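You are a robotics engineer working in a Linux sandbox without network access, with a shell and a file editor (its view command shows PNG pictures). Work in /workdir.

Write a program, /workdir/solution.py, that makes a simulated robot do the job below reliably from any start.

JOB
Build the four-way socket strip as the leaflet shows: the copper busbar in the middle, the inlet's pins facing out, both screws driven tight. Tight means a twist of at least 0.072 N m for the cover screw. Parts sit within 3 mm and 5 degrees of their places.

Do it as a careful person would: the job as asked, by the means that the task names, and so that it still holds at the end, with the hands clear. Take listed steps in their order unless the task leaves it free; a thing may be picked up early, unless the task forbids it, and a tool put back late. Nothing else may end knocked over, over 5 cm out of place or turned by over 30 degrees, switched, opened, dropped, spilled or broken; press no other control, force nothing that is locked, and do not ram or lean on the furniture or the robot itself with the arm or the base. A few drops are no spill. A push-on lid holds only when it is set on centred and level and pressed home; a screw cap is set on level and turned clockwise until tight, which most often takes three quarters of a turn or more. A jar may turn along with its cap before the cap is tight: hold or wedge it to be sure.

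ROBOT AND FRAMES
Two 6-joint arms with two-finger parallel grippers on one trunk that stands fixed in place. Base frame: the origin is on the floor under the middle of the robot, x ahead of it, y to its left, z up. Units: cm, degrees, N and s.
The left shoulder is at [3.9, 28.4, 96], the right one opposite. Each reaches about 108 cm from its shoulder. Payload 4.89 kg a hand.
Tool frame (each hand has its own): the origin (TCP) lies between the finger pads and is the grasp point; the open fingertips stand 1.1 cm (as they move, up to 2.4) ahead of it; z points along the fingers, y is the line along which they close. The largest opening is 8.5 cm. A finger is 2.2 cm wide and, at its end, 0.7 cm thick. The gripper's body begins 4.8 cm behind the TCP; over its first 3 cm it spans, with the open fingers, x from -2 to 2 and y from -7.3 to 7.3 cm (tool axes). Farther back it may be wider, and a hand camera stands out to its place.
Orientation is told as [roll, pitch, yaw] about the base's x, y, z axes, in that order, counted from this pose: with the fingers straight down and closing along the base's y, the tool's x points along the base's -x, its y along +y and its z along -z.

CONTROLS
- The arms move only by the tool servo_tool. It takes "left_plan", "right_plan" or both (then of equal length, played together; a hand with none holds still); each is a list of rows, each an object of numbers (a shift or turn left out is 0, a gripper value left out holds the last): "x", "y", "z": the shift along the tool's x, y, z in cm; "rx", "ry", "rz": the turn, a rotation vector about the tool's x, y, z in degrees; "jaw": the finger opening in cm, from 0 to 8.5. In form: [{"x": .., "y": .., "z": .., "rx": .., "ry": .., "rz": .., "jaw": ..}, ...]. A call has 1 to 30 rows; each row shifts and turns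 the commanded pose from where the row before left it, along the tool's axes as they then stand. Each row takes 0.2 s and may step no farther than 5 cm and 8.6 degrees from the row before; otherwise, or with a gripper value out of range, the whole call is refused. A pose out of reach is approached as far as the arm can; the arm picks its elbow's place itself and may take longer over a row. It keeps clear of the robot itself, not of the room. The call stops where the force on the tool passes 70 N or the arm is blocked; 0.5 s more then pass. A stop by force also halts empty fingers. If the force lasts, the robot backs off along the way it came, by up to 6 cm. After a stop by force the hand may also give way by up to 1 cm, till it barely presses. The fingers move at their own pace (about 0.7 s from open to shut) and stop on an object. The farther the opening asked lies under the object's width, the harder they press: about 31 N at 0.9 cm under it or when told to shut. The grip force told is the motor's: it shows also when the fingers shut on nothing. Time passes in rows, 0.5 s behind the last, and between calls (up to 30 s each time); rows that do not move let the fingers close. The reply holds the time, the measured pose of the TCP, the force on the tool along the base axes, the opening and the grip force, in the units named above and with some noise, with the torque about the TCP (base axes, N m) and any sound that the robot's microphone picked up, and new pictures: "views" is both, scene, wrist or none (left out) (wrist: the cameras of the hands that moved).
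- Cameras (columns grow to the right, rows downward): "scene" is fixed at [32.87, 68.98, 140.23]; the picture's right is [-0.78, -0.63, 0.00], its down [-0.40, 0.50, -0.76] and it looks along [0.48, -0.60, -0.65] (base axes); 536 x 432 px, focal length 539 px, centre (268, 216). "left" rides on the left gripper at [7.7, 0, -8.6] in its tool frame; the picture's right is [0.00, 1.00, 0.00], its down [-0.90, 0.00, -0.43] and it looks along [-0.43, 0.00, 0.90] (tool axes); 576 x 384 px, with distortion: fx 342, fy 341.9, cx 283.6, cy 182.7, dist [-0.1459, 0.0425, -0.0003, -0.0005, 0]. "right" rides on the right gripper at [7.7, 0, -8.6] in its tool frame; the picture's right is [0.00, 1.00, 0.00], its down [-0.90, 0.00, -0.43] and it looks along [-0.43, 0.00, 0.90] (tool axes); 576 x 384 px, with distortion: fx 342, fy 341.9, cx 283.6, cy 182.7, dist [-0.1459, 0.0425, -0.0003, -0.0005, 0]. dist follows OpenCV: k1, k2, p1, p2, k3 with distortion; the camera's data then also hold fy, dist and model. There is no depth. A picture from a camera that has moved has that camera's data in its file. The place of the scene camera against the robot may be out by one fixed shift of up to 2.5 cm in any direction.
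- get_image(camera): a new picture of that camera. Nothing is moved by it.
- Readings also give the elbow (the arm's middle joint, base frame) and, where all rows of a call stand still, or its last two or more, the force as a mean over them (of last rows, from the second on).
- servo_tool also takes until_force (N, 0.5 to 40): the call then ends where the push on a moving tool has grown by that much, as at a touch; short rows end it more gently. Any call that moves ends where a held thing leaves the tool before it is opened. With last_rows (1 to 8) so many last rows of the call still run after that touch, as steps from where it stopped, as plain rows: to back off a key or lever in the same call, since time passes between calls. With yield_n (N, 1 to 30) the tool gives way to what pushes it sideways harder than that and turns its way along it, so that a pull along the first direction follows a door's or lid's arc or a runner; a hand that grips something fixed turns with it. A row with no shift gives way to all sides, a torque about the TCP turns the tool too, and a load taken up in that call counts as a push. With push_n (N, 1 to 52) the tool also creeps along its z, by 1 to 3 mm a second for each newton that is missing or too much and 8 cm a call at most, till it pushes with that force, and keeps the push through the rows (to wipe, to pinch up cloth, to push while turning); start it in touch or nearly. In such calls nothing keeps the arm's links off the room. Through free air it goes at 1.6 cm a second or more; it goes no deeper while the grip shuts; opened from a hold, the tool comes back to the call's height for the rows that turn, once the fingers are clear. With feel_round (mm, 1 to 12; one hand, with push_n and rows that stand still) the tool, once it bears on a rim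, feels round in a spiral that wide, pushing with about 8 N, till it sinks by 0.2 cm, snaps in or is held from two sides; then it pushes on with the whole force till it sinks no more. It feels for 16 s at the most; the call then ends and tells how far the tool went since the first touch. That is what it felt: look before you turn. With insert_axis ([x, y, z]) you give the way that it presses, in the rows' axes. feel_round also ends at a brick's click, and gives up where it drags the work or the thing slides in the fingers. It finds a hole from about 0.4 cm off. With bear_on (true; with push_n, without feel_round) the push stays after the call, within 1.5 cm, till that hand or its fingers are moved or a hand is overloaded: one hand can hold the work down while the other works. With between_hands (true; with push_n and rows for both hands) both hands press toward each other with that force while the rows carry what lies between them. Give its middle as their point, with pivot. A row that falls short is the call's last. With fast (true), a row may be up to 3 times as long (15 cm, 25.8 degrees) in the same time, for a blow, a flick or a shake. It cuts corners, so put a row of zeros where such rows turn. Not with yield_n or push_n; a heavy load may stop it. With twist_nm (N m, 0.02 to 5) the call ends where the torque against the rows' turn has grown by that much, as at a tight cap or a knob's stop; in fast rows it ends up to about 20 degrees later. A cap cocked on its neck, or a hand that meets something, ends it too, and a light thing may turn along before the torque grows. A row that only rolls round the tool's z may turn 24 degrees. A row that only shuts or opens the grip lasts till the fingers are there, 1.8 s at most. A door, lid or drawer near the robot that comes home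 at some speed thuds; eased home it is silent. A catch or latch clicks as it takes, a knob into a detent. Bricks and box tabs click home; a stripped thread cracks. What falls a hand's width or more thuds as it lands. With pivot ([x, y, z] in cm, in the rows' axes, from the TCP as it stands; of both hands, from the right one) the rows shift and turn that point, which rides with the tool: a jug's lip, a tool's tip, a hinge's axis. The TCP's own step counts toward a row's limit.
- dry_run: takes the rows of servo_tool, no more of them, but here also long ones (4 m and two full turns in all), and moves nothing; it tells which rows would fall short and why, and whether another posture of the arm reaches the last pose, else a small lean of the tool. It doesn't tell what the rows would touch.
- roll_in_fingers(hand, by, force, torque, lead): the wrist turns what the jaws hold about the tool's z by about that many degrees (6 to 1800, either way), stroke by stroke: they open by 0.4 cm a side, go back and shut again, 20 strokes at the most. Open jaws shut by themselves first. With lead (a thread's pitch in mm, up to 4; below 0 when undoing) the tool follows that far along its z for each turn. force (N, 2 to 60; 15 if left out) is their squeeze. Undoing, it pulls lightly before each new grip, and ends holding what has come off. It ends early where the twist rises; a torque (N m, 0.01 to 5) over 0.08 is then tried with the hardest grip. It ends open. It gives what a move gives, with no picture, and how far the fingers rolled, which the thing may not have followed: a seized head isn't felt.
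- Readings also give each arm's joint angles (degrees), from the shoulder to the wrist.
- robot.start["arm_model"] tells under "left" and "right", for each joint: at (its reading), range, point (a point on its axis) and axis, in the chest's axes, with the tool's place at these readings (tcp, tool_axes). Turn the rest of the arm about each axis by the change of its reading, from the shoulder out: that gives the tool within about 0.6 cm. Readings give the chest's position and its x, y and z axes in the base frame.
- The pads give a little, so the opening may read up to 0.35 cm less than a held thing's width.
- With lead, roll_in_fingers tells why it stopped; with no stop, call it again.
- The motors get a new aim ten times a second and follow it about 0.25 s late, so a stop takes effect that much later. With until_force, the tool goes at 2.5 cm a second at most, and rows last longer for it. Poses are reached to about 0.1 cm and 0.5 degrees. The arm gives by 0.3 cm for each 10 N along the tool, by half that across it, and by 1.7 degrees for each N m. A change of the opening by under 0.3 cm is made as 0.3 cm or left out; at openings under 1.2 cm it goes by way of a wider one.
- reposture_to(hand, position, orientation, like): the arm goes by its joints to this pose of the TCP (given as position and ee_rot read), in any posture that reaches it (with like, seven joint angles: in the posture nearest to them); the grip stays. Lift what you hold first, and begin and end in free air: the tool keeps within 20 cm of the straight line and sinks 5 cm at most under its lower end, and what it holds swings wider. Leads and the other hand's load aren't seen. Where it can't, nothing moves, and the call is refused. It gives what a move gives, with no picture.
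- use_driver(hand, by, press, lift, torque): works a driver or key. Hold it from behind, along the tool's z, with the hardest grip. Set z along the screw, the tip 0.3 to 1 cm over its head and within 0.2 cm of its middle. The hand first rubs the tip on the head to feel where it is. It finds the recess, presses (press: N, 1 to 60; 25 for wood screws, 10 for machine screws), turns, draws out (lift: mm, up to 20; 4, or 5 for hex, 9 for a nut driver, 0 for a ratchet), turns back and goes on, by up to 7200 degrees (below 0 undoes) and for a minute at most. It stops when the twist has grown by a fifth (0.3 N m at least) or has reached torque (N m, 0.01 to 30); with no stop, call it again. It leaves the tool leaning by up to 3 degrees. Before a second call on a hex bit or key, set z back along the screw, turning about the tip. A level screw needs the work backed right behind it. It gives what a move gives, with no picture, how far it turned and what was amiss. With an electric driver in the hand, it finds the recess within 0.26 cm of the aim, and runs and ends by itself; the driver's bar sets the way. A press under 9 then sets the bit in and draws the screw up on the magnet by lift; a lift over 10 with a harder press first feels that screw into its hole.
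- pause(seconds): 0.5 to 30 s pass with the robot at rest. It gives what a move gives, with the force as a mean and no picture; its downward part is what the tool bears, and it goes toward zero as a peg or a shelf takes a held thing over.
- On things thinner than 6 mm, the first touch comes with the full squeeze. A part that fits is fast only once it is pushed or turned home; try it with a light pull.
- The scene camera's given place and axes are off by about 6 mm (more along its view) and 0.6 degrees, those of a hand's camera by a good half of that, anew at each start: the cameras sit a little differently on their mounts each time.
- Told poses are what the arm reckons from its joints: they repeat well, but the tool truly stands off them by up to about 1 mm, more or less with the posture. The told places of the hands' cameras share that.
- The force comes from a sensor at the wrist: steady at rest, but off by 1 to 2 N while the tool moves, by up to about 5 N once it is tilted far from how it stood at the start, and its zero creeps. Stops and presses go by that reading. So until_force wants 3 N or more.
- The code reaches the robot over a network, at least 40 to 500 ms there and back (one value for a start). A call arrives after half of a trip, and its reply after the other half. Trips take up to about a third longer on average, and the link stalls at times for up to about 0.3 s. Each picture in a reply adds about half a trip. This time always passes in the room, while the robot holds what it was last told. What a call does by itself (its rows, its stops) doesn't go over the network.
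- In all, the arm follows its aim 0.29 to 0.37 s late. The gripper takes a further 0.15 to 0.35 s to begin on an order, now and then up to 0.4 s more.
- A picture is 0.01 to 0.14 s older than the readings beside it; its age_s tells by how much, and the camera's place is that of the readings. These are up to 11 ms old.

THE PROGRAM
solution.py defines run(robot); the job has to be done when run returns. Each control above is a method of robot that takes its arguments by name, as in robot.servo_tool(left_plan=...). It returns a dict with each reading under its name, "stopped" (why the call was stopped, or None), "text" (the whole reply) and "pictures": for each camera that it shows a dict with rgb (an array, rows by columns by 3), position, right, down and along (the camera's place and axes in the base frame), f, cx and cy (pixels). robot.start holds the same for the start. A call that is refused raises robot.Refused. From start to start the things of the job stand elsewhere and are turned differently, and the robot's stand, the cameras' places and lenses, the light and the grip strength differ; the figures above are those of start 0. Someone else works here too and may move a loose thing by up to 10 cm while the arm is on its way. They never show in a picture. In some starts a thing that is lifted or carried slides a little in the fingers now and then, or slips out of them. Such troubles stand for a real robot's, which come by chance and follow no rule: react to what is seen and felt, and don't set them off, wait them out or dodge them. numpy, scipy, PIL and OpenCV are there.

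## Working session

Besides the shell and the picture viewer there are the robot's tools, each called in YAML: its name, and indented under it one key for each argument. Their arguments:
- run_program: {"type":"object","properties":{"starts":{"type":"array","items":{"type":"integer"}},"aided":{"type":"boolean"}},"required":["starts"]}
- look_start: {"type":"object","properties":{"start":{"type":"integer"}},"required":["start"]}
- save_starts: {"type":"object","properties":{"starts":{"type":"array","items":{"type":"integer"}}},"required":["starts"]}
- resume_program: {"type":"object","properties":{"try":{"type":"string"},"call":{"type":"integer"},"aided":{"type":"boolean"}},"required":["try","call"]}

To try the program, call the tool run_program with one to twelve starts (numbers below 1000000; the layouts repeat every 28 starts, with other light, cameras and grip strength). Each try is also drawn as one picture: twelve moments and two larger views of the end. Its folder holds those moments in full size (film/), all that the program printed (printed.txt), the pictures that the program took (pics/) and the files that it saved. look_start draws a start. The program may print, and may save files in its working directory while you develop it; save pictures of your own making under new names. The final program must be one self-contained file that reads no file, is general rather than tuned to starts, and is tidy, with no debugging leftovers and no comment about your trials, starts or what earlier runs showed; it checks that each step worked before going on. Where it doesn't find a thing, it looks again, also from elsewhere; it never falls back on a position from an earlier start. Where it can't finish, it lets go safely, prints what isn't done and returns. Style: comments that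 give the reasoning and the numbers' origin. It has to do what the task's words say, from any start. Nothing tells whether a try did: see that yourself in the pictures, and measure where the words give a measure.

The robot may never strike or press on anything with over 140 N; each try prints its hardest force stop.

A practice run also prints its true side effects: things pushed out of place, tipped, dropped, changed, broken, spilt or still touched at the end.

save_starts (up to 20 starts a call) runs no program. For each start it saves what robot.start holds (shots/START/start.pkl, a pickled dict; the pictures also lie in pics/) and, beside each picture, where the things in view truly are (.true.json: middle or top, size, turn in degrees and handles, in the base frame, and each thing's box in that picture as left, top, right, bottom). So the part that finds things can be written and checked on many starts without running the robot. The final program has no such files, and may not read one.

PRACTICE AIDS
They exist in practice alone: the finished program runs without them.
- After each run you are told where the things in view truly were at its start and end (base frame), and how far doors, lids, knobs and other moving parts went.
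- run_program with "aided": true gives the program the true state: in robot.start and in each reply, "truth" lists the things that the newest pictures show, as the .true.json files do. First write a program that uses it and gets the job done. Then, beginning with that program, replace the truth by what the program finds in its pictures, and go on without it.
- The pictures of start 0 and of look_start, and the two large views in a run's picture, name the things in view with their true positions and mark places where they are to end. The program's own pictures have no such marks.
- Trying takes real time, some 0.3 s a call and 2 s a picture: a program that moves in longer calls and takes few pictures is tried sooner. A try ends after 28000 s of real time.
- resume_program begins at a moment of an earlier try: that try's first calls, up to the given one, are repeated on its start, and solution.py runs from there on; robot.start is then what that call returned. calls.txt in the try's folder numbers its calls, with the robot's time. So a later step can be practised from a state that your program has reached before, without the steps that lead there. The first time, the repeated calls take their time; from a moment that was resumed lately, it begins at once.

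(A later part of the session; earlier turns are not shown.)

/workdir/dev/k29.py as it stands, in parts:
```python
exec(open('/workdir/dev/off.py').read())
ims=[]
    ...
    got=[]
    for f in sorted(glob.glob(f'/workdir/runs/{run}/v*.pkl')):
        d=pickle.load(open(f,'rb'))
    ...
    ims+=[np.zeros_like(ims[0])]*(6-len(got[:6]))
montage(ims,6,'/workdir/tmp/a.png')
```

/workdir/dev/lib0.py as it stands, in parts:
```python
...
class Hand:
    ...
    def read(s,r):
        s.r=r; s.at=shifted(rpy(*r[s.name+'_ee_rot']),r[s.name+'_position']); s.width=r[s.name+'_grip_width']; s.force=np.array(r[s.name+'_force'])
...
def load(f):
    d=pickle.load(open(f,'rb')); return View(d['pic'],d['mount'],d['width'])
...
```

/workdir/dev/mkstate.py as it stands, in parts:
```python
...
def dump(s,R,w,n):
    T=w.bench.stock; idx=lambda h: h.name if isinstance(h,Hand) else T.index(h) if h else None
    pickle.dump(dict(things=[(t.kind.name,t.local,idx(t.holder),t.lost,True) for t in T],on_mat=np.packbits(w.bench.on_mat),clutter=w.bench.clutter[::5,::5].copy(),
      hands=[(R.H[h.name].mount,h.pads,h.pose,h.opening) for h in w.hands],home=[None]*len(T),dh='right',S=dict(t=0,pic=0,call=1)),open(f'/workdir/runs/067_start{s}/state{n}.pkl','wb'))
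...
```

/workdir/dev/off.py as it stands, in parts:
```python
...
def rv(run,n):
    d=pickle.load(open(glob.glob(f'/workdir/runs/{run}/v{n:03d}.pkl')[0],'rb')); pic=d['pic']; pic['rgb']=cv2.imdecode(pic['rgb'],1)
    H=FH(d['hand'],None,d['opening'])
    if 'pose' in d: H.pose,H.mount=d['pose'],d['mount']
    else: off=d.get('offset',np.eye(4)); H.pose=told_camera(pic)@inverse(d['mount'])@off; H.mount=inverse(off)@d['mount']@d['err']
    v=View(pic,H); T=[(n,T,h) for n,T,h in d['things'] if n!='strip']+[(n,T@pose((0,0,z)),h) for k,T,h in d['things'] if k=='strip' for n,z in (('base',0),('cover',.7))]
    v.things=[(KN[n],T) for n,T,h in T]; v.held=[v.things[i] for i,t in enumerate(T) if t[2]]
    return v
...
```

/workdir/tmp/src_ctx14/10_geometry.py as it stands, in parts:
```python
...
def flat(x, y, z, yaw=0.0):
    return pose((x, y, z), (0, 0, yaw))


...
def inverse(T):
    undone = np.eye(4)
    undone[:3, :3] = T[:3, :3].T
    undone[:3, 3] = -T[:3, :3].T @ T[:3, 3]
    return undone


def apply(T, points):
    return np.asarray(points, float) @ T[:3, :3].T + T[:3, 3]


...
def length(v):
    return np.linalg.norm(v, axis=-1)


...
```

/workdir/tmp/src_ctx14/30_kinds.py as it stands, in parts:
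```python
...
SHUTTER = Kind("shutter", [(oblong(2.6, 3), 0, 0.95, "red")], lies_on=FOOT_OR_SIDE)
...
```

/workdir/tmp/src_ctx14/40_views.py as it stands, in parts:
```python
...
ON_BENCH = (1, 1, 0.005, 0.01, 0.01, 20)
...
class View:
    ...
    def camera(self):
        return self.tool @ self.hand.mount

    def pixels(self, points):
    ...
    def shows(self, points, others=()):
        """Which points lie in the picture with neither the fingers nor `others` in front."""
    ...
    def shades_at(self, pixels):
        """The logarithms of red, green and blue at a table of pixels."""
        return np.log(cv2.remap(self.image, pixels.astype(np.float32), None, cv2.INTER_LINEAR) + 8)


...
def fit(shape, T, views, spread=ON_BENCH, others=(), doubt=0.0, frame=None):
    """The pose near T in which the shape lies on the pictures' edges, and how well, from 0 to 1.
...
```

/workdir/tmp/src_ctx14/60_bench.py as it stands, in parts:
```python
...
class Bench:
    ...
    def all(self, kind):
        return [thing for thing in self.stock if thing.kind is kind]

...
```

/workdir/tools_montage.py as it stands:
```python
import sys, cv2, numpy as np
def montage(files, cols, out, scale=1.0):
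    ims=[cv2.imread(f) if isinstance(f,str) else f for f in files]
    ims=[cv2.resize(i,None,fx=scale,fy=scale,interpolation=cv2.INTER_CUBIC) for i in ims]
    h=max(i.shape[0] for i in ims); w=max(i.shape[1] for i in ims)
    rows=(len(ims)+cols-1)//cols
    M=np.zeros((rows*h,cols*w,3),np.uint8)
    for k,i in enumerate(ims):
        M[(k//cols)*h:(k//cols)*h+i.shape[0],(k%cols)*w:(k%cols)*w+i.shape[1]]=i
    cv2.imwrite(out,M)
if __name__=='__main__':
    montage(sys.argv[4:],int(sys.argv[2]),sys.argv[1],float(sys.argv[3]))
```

View /workdir/tmp/i210.png

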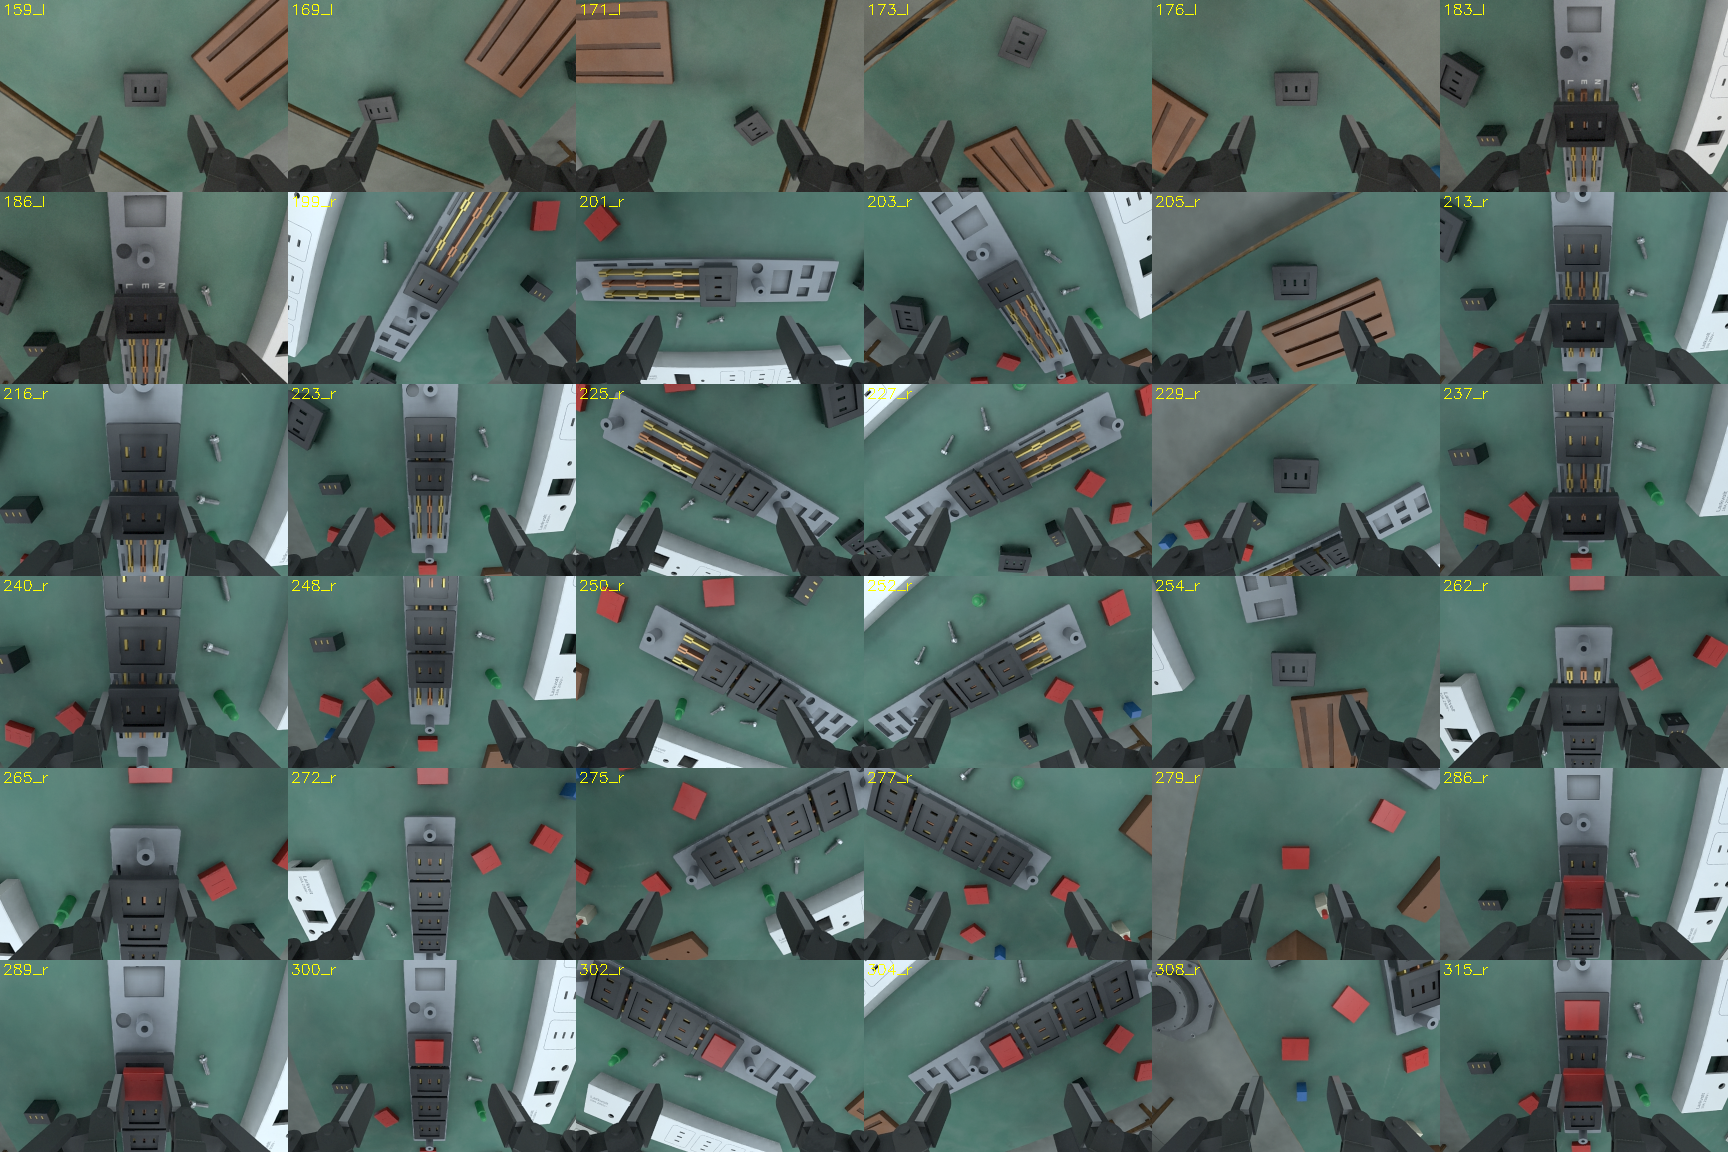

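View /workdir/tmp/i219.png

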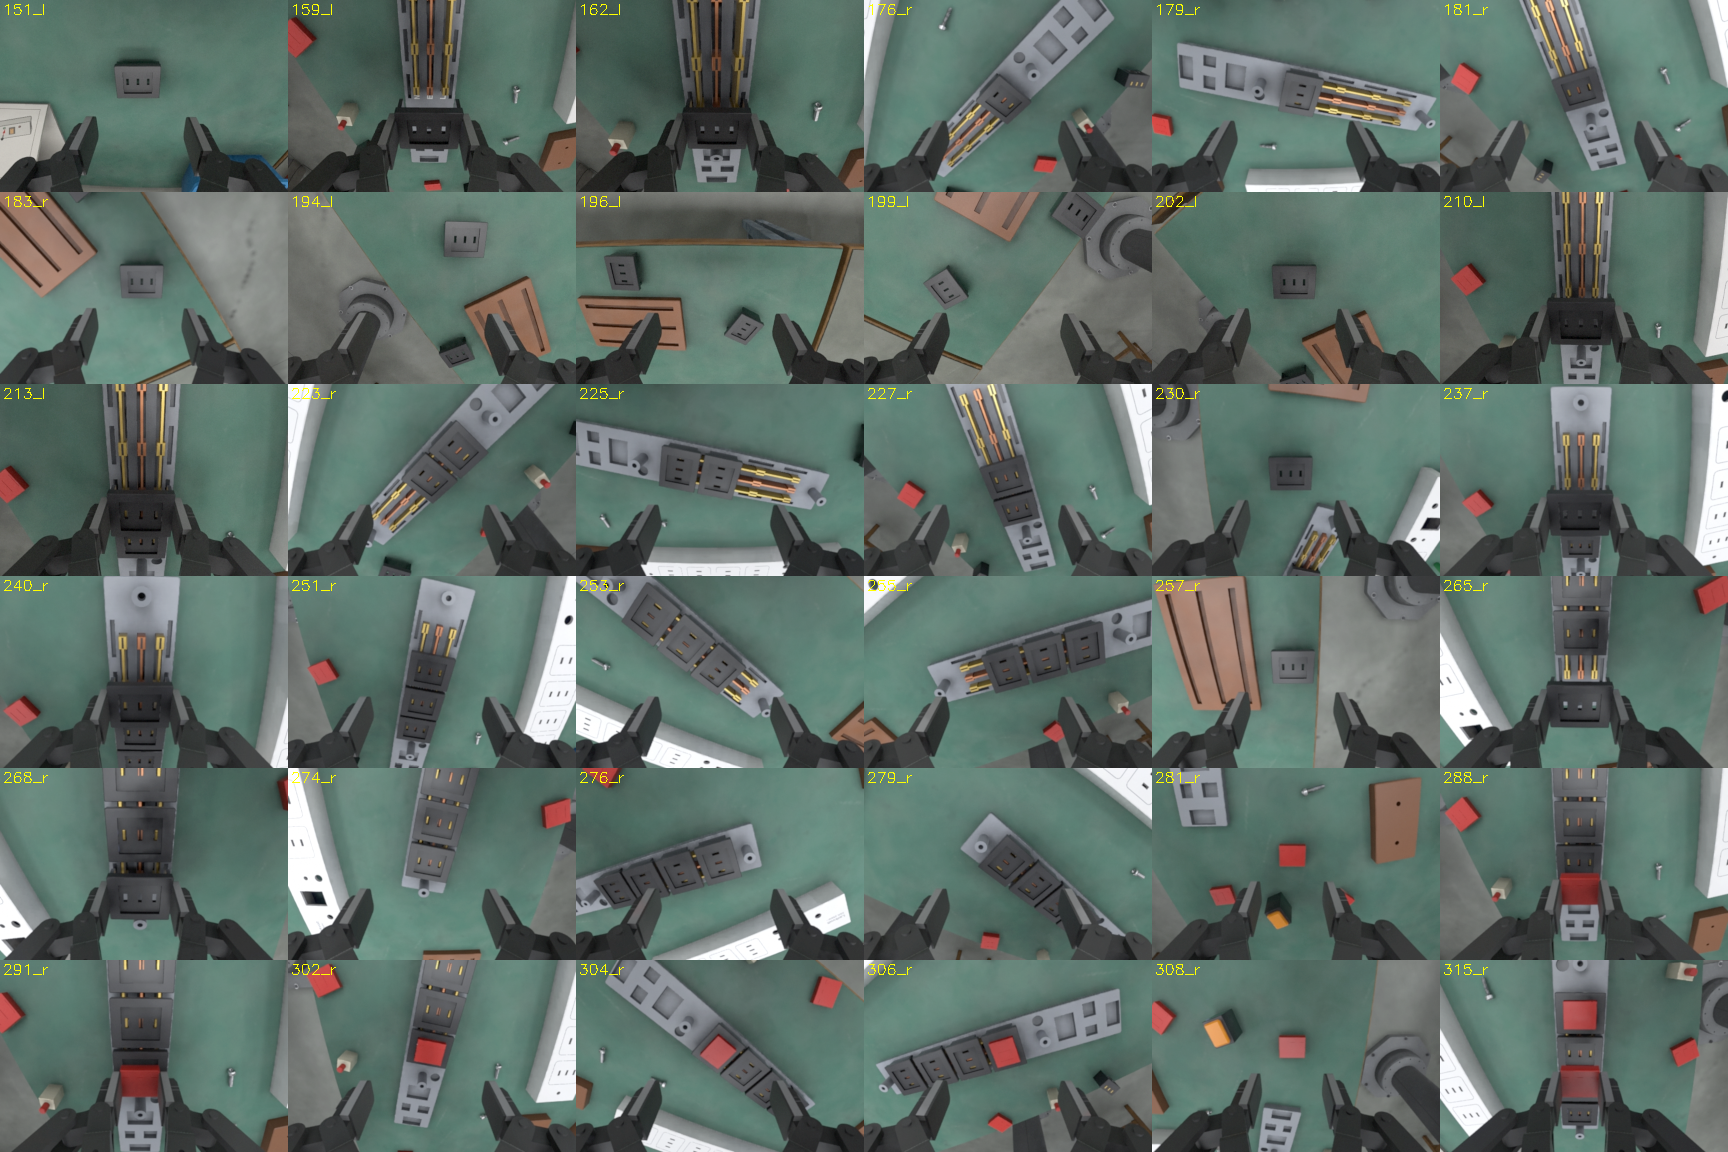

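```bash
cd /workdir && export OMP_NUM_THREADS=1 OPENBLAS_NUM_THREADS=1; ls -d runs/*/v100.pkl | cut -d/ -f2 | tr '\n' ' '; cat > dev/k30.py <<'E'
exec(open('/workdir/dev/off.py').read())
# rectified tops of held shutters
def top(v,T,res=.02):
    xs,ys=np.arange(-1.5,1.5,res),np.arange(-1.7,1.7,res); G=np.dstack([*np.meshgrid(ys,xs)][::-1]+[np.full((len(xs),len(ys)),.95)])
    u=v.pixels(apply(T,G)).astype(np.float32); return cv2.remap(v.picture['rgb'][:,:,::-1].copy(),u[...,0],u[...,1],cv2.INTER_CUBIC)
ims=[]
for run in [r.split('/')[-2] for r in sorted(glob.glob('/workdir/runs/05[1-8]*/v100.pkl'))][:20]:
    row={}
    for f in sorted(glob.glob(f'/workdir/runs/{run}/v*.pkl'))[40:110]:
        d=pickle.load(open(f,'rb')); cam=d['pose']@d['mount']
        for n,T,h in d['things']:
            if n=='shutter' and h and 'h' not in row: row['h']=(int(f[-7:-4]),T); row['t']=(int(f[-7:-4])-1,None)
    n,T=row['h']; v=rv(run,n)
    if apply(inverse(T),v.camera[:3,3])[0]<0: T=T@flat(0,0,0,180)
    a=top(v,T); v=rv(run,n-1); T=min((T for k,T in v.things if k is SHUTTER),key=lambda T:length((T-v.tool)[:3,3])); T,q=fit(SHUTTER,T,[v],ON_BENCH,(),.5)
    if apply(inverse(T),v.camera[:3,3])[0]<0: T=T@flat(0,0,0,180)
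    im=np.hstack([a,top(v,T)]); cv2.putText(im,str(np.round(apply(inverse(T),v.camera[:3,3])).astype(int)),(175,12),0,.4,(255,255,255),1); ims.append(im)
montage(ims,4,'/workdir/tmp/a.png',1.3)
E
python3 dev/k30.py
```

```text
017_start3 020_start0 020_start3 020_start6 020_start9 023_start9 026_start28 026_start31 026_start34 026_start37 026_start45 026_start48 026_start50 026_start53 038_start34 038_start50 041_start57 041_start58 041_start60 041_start63 041_start64 041_start66 041_start69 041_start72 041_start79 041_start82 051_start36 051_start38 051_start39 051_start42 051_start47 051_start54 051_start55 051_start56 051_start62 051_start73 051_start76 058_start100 058_start111 058_start54 058_start81 058_start84 058_start85 058_start86 058_start87 058_start89 058_start91 058_start93 058_start99 Traceback (most recent call last):
  File "/workdir/dev/k30.py", line 13, in <module>
    n,T=row['h']; v=rv(run,n)
        ~~~^^^^^
KeyError: 'h'
```

View /workdir/tmp/a.png

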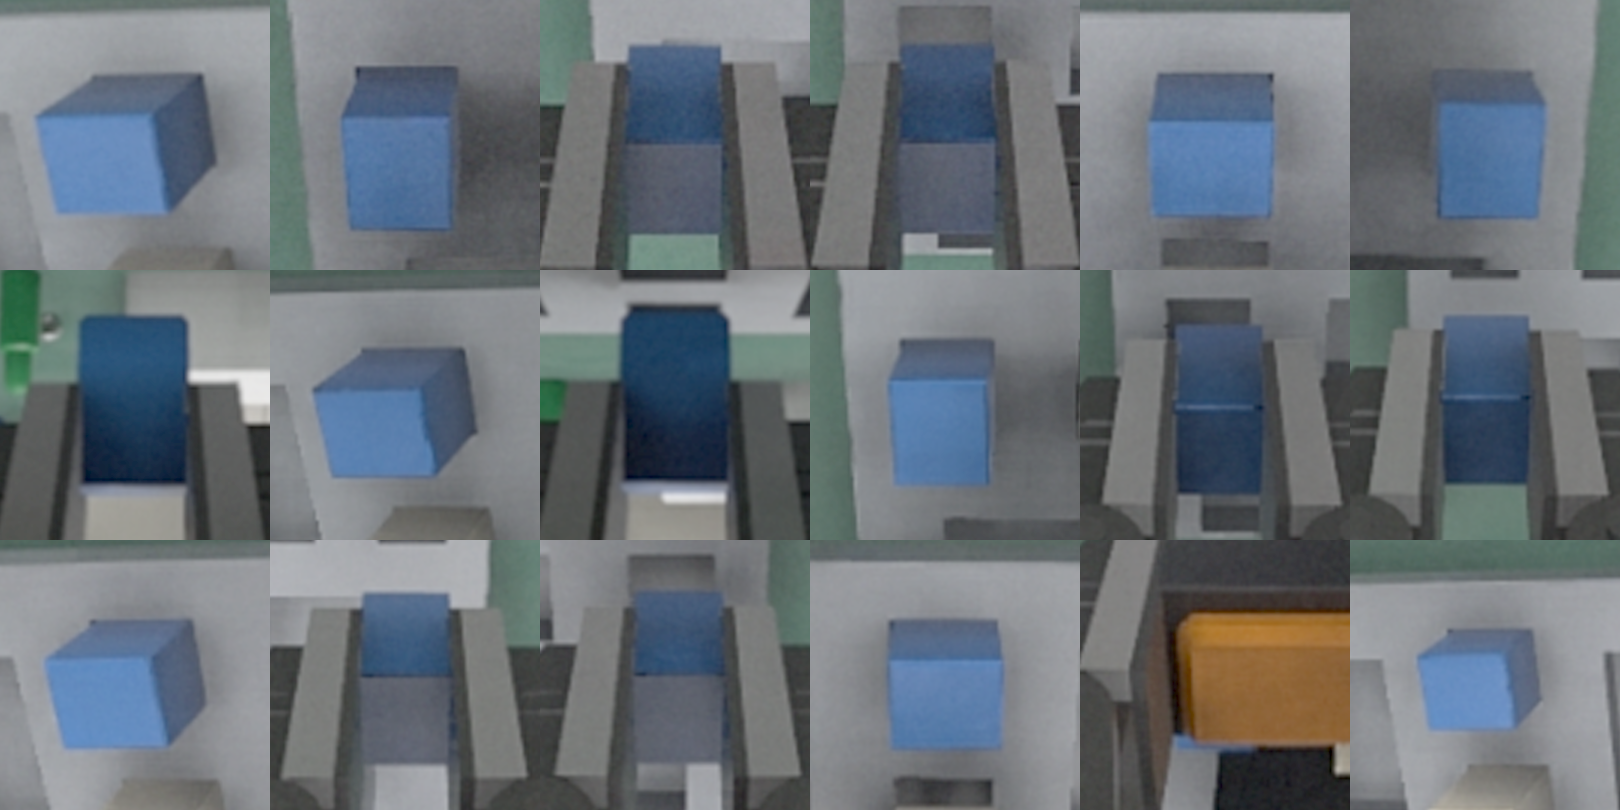

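```bash
cd /workdir && export OMP_NUM_THREADS=1 OPENBLAS_NUM_THREADS=1; sed -i "s/^    n,T=row\['h'\]; v=rv(run,n)/    if not row: continue\n    n,T=row['h']; v=rv(run,n)/" dev/k30.py; python3 dev/k30.py
```

```text
(no output)
```

View /workdir/tmp/a.png

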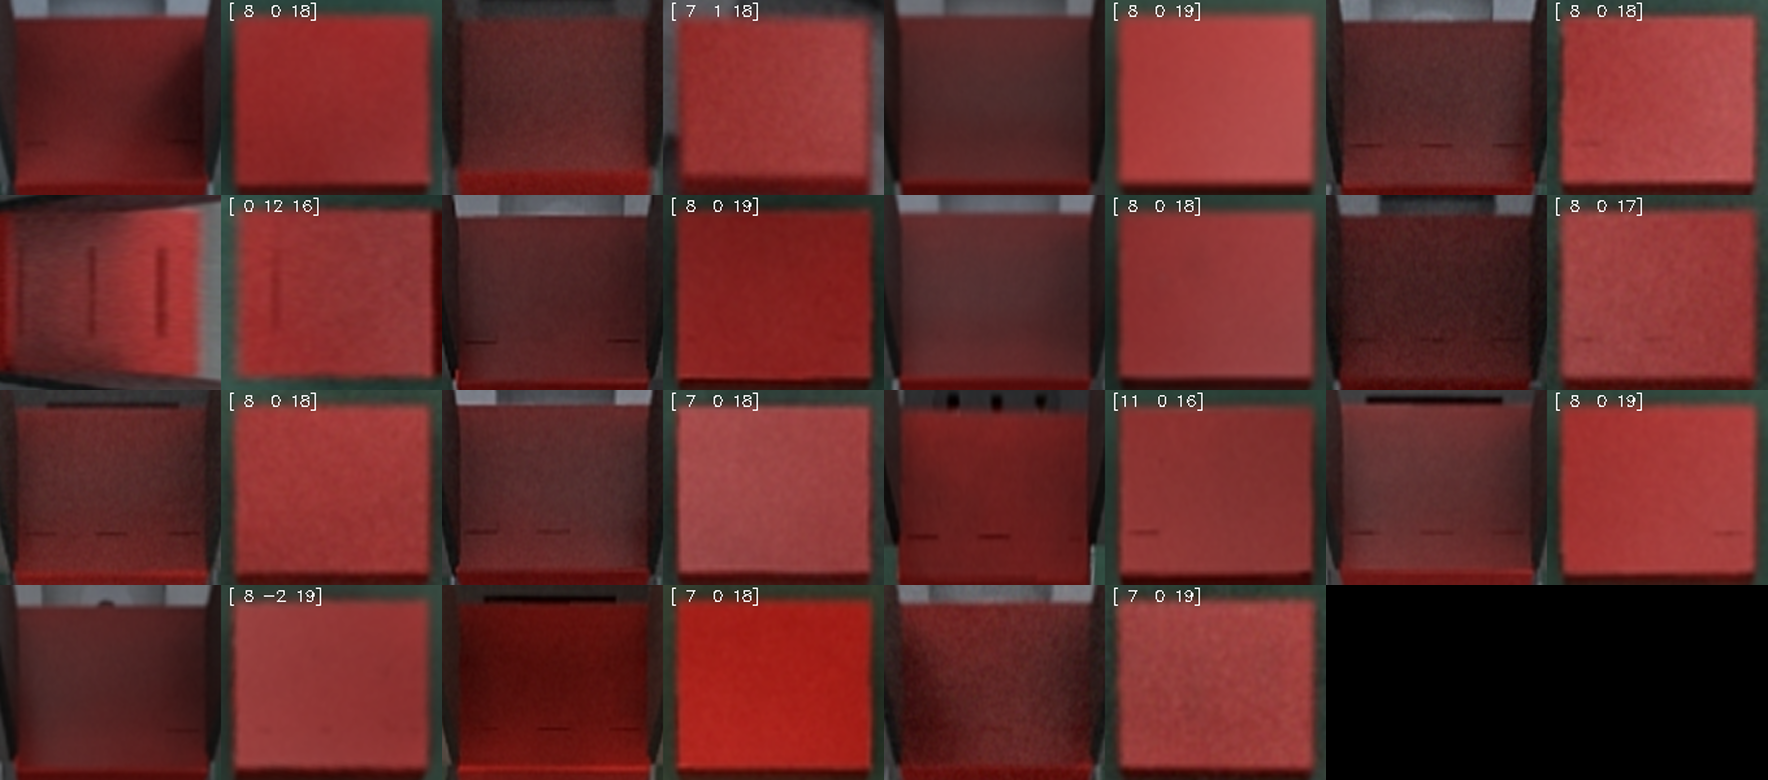

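```bash
cd /workdir && export OMP_NUM_THREADS=1 OPENBLAS_NUM_THREADS=1; cat > dev/k31.py <<'E'
exec(open('/workdir/dev/off.py').read())
# collects rectified tops of shutters, eye on the +y side
out=[]
runs=[r.split('/')[-2] for r in sorted(glob.glob('/workdir/runs/0[45]*/v100.pkl'))][int(sys.argv[1])::2]
for run in runs:
    k=0
    for f in sorted(glob.glob(f'/workdir/runs/{run}/v*.pkl'))[20:130]:
        d=pickle.load(open(f,'rb')); cam=d['pose']@d['mount']; v=None
        if any(h for n,T,h in d['things']) or any(n=='cover' and T[2,3]>74.5 for n,T,h in d['things']): continue
        for i,(n,T,h) in enumerate(d['things']):
            if n!='shutter' or T[2,2]<.95: continue
            eye=apply(inverse(T),cam[:3,3])-(0,0,.95)
            if length(eye)>24 or abs(eye[1])<3: continue
            v=v or rv(run,int(f[-7:-4])); oth=[o for j,o in enumerate(v.things) if j!=i]
            if not v.shows(apply(T,[(x,y,.97) for x in (-1,1) for y in (-1.5,0,1.5)]),oth).all(): continue
            T,q=fit(SHUTTER,T,[v],ON_BENCH,oth,.3)
            if q<.5: continue
            if apply(inverse(T),cam[:3,3])[1]<0: T=T@flat(0,0,0,180)
            ys,xs=np.arange(-1.7,1.7,.02),np.arange(-1.2,1.21,.04); G=np.dstack([*np.meshgrid(xs,ys),np.full((len(ys),len(xs)),.95)])
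            u=v.pixels(apply(T,G)); out.append((run,int(f[-7:-4]),apply(inverse(T),cam[:3,3])-(0,0,.95),v.shades_at(u).astype(np.float16),T[2,3]))
pickle.dump(out,open(f'/workdir/tmp/ribs{sys.argv[1]}.pkl','wb')); print(len(out))
E
(python3 dev/k31.py 0 & python3 dev/k31.py 1; wait); cat > dev/k32.py <<'E'
import pickle,numpy as np,cv2
D=sum((pickle.load(open(f'/workdir/tmp/ribs{k}.pkl','rb')) for k in (0,1)),[])
ys=np.arange(-1.7,1.7,.02)
sel=[d for d in D if abs(d[2][1])/d[2][2]>.6]
M=np.mean([d[3][...,0].astype(float)-np.median(d[3][20:-20,:,0].astype(float)) for d in sel],0); print(len(D),len(sel))
p=M[:,17:44].mean(1); print(' '.join(f'{y:.2f}:{1000*v:.0f}' for y,v in zip(ys[10:-5:2],p[10:-5:2])))
print(' '.join(f'{1000*v:.0f}' for v in M[95:100].mean(0)-M[105:110].mean(0)))
E
python3 dev/k32.py
```

```text
551
573
1124 125
-1.50:-476 -1.46:-317 -1.42:-192 -1.38:-105 -1.34:-49 -1.30:-16 -1.26:2 -1.22:12 -1.18:16 -1.14:17 -1.10:16 -1.06:14 -1.02:8 -0.98:0 -0.94:-11 -0.90:-23 -0.86:-28 -0.82:-23 -0.78:-12 -0.74:-1 -0.70:7 -0.66:11 -0.62:13 -0.58:14 -0.54:14 -0.50:14 -0.46:13 -0.42:13 -0.38:12 -0.34:11 -0.30:10 -0.26:10 -0.22:9 -0.18:8 -0.14:7 -0.10:6 -0.06:5 -0.02:3 0.02:1 0.06:-4 0.10:-12 0.14:-23 0.18:-35 0.22:-44 0.26:-42 0.30:-31 0.34:-19 0.38:-10 0.42:-5 0.46:-3 0.50:-2 0.54:-2 0.58:-2 0.62:-3 0.66:-3 0.70:-4 0.74:-5 0.78:-5 0.82:-6 0.86:-7 0.90:-7 0.94:-8 0.98:-9 1.02:-10 1.06:-11 1.10:-13 1.14:-16 1.18:-21 1.22:-29 1.26:-41 1.30:-55 1.34:-68 1.38:-84 1.42:-117 1.46:-183 1.50:-293 1.54:-441 1.58:-602
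2 1 1 1 2 2 2 2 1 1 -1 -6 -13 -21 -28 -31 -34 -35 -36 -36 -37 -37 -36 -36 -36 -37 -38 -39 -39 -38 -38 -39 -39 -39 -39 -38 -37 -37 -36 -36 -36 -37 -37 -37 -37 -36 -32 -26 -17 -8 -3 -0 1 2 2 3 3 2 2 2 4
```

```bash
cd /workdir && export OMP_NUM_THREADS=1 OPENBLAS_NUM_THREADS=1; cat > dev/k32.py <<'E'
import pickle,numpy as np,collections
D=sum((pickle.load(open(f'/workdir/tmp/ribs{k}.pkl','rb')) for k in (0,1)),[])
ys=np.arange(-1.7,1.7,.02)
def c(d,y0,ch=0,w=.22):
    p=d[3][:,15:46,ch].astype(float).mean(1); f=lambda y:np.interp(y,ys,p)
    return np.mean([(f(y-w)+f(y+w))/2-f(y) for y in y0])
S=np.array([(abs(d[2][1])/d[2][2],np.linalg.norm(d[2]),abs(d[2][0])/abs(d[2][1]),c(d,(-.86,.23)),c(d,(-.32,.74)),c(d,(-.86,.23),1),c(d,(-.32,.74),1)) for d in D])
for lo,hi in ((.1,.25),(.25,.4),(.4,.55),(.55,.7),(.7,.9),(.9,1.2),(1.2,9)):
    s=S[(S[:,0]>=lo)&(S[:,0]<hi)]
    if len(s): print(lo,hi,len(s),'dist',s[:,1].mean().round(1),'red',(1000*np.percentile(s[:,3],(0,5,25,50,95))).round(),'null',(1000*np.percentile(s[:,4],(0,5,50,95,100))).round(),'green',(1000*np.percentile(s[:,5],(5,50))).round(),(1000*np.percentile(s[:,6],(50,95))).round())
R=collections.defaultdict(list)
for d,s in zip(D,S):
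    if s[0]>.55: R[d[0]].append((s[3],s[4],s[0]))
for r,a in R.items():
    a=np.array(a); print(r,len(a),'ob',a[:,2].mean().round(2),(1000*a[:,0]).round().astype(int).tolist()[:12],'null',(1000*a[:,1]).round().astype(int).tolist()[:12])
E
python3 dev/k32.py
```

```text
0.1 0.25 84 dist 20.0 red [-1.  1.  4.  6. 13.] null [-7. -4. -0.  4.  8.] green [-3. 10.] [-0. 14.]
0.25 0.4 265 dist 19.4 red [-4.  4.  8. 12. 24.] null [-6. -4. -0.  3.  7.] green [ 5. 20.] [-0.  7.]
0.4 0.55 615 dist 19.3 red [-29.   6.  18.  25.  40.] null [-10.  -4.  -0.   3.   8.] green [11. 43.] [-0.  9.]
0.55 0.7 79 dist 20.5 red [-0. 12. 28. 35. 54.] null [-6. -3. -1.  3.  7.] green [23. 65.] [ 0. 10.]
0.7 0.9 33 dist 21.2 red [16. 22. 41. 53. 79.] null [-6. -5. -1.  2.  3.] green [ 42. 103.] [-1.  8.]
0.9 1.2 44 dist 21.0 red [-1.  2. 26. 44. 82.] null [-5. -4. -1.  1.  3.] green [ 3. 83.] [-1. 11.]
1.2 9 4 dist 21.7 red [19. 22. 33. 38. 40.] null [-10.  -9.  -3.  -1.  -1.] green [44. 71.] [-3.  6.]
041_start57 8 ob 0.72 [76, 71, 29, 43, 30, 75, 71, 45] null [1, -1, 1, 6, 1, -6, -2, 0]
041_start60 10 ob 0.68 [26, 47, 41, 49, 52, 44, 45, 43, 14, 1] null [0, 2, 1, 1, -6, 1, -3, -1, 1, 0]
041_start64 2 ob 0.62 [34, 27] null [0, 0]
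041_start69 3 ob 0.81 [28, 27, 66] null [0, 1, -1]
041_start79 5 ob 0.76 [38, 28, 77, 46, 63] null [-1, -3, -1, 2, -1]
051_start36 2 ob 0.63 [34, 24] null [1, -1]
051_start47 7 ob 0.73 [46, 58, 50, 74, 36, 33, 86] null [1, -3, 2, 2, 2, -1, -5]
051_start55 4 ob 0.94 [34, 56, 54, 53] null [-1, 1, -1, -1]
051_start62 7 ob 0.82 [46, 41, 52, 28, 35, 52, 70] null [3, -4, 4, -3, -2, -3, -1]
051_start76 4 ob 0.85 [56, 31, 58, 68] null [-1, -1, -1, 0]
058_start111 10 ob 0.86 [58, 64, 17, 53, 51, 40, 12, 16, 41, 36] null [-2, -2, -5, -2, -1, -1, 0, 1, -1, -2]
058_start81 2 ob 0.85 [36, 35] null [-5, -2]
058_start85 2 ob 0.59 [43, 12] null [-2, 0]
058_start91 5 ob 0.67 [30, 36, 43, 5, 84] null [1, 0, -3, 3, 0]
058_start99 5 ob 0.71 [28, 54, 72, 55, 45] null [1, -2, -1, 0, -3]
041_start58 4 ob 0.71 [28, 54, 0, 18] null [-2, -2, 7, -1]
041_start63 21 ob 0.92 [43, 25, 15, 50, 1, 29, 17, 54, 41, 32, 54, 29] null [1, 0, 2, -2, -2, 0, -3, 0, -2, -2, -4, -4]
041_start72 5 ob 0.79 [58, 72, 42, 32, 44] null [-1, -1, -1, -3, -2]
041_start82 2 ob 0.75 [48, 69] null [1, -1]
051_start42 9 ob 0.7 [35, 29, 29, 0, 67, 37, 66, 56, 42] null [2, 1, -1, -1, -3, 0, 0, 0, -1]
051_start54 1 ob 1.03 [82] null [-1]
051_start56 7 ob 0.75 [49, 49, 81, 23, 36, 24, 27] null [3, 0, -1, 3, -1, 1, -1]
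051_start73 19 ob 0.88 [35, 36, 38, 47, 34, 43, 42, 32, -1, 45, 33, 24] null [-1, 2, -1, -1, -4, -3, 2, -3, 0, -4, 3, -2]
058_start100 3 ob 0.66 [36, 51, 22] null [-1, 1, -2]
058_start54 3 ob 0.6 [24, 55, 51] null [0, 0, -1]
058_start84 5 ob 0.64 [53, 25, 24, 27, 33] null [-2, -1, 2, -1, 0]
058_start89 5 ob 0.99 [84, 94, 53, 37, 19] null [1, -1, -1, -10, -5]
```

```bash
cd /workdir && cmp solution.py tmp/final_v2.py && echo same && wc -l solution.py src/*.py && diff -r src tmp/src_ctx14 && echo srcsame; ls runs | tail -15
```

```text
same
  2120 solution.py
   108 src/10_geometry.py
   144 src/20_shapes.py
   126 src/30_kinds.py
   375 src/40_views.py
   183 src/50_hands.py
   266 src/60_bench.py
   111 src/70_grasps.py
   375 src/80_worker.py
   458 src/90_job.py
  4266 total
srcsame
069_start201
070_start201
071_start208
072_start210
072_start211
072_start212
072_start213
072_start214
072_start215
072_start216
072_start217
072_start218
072_start219
073_start214
074_start216
```

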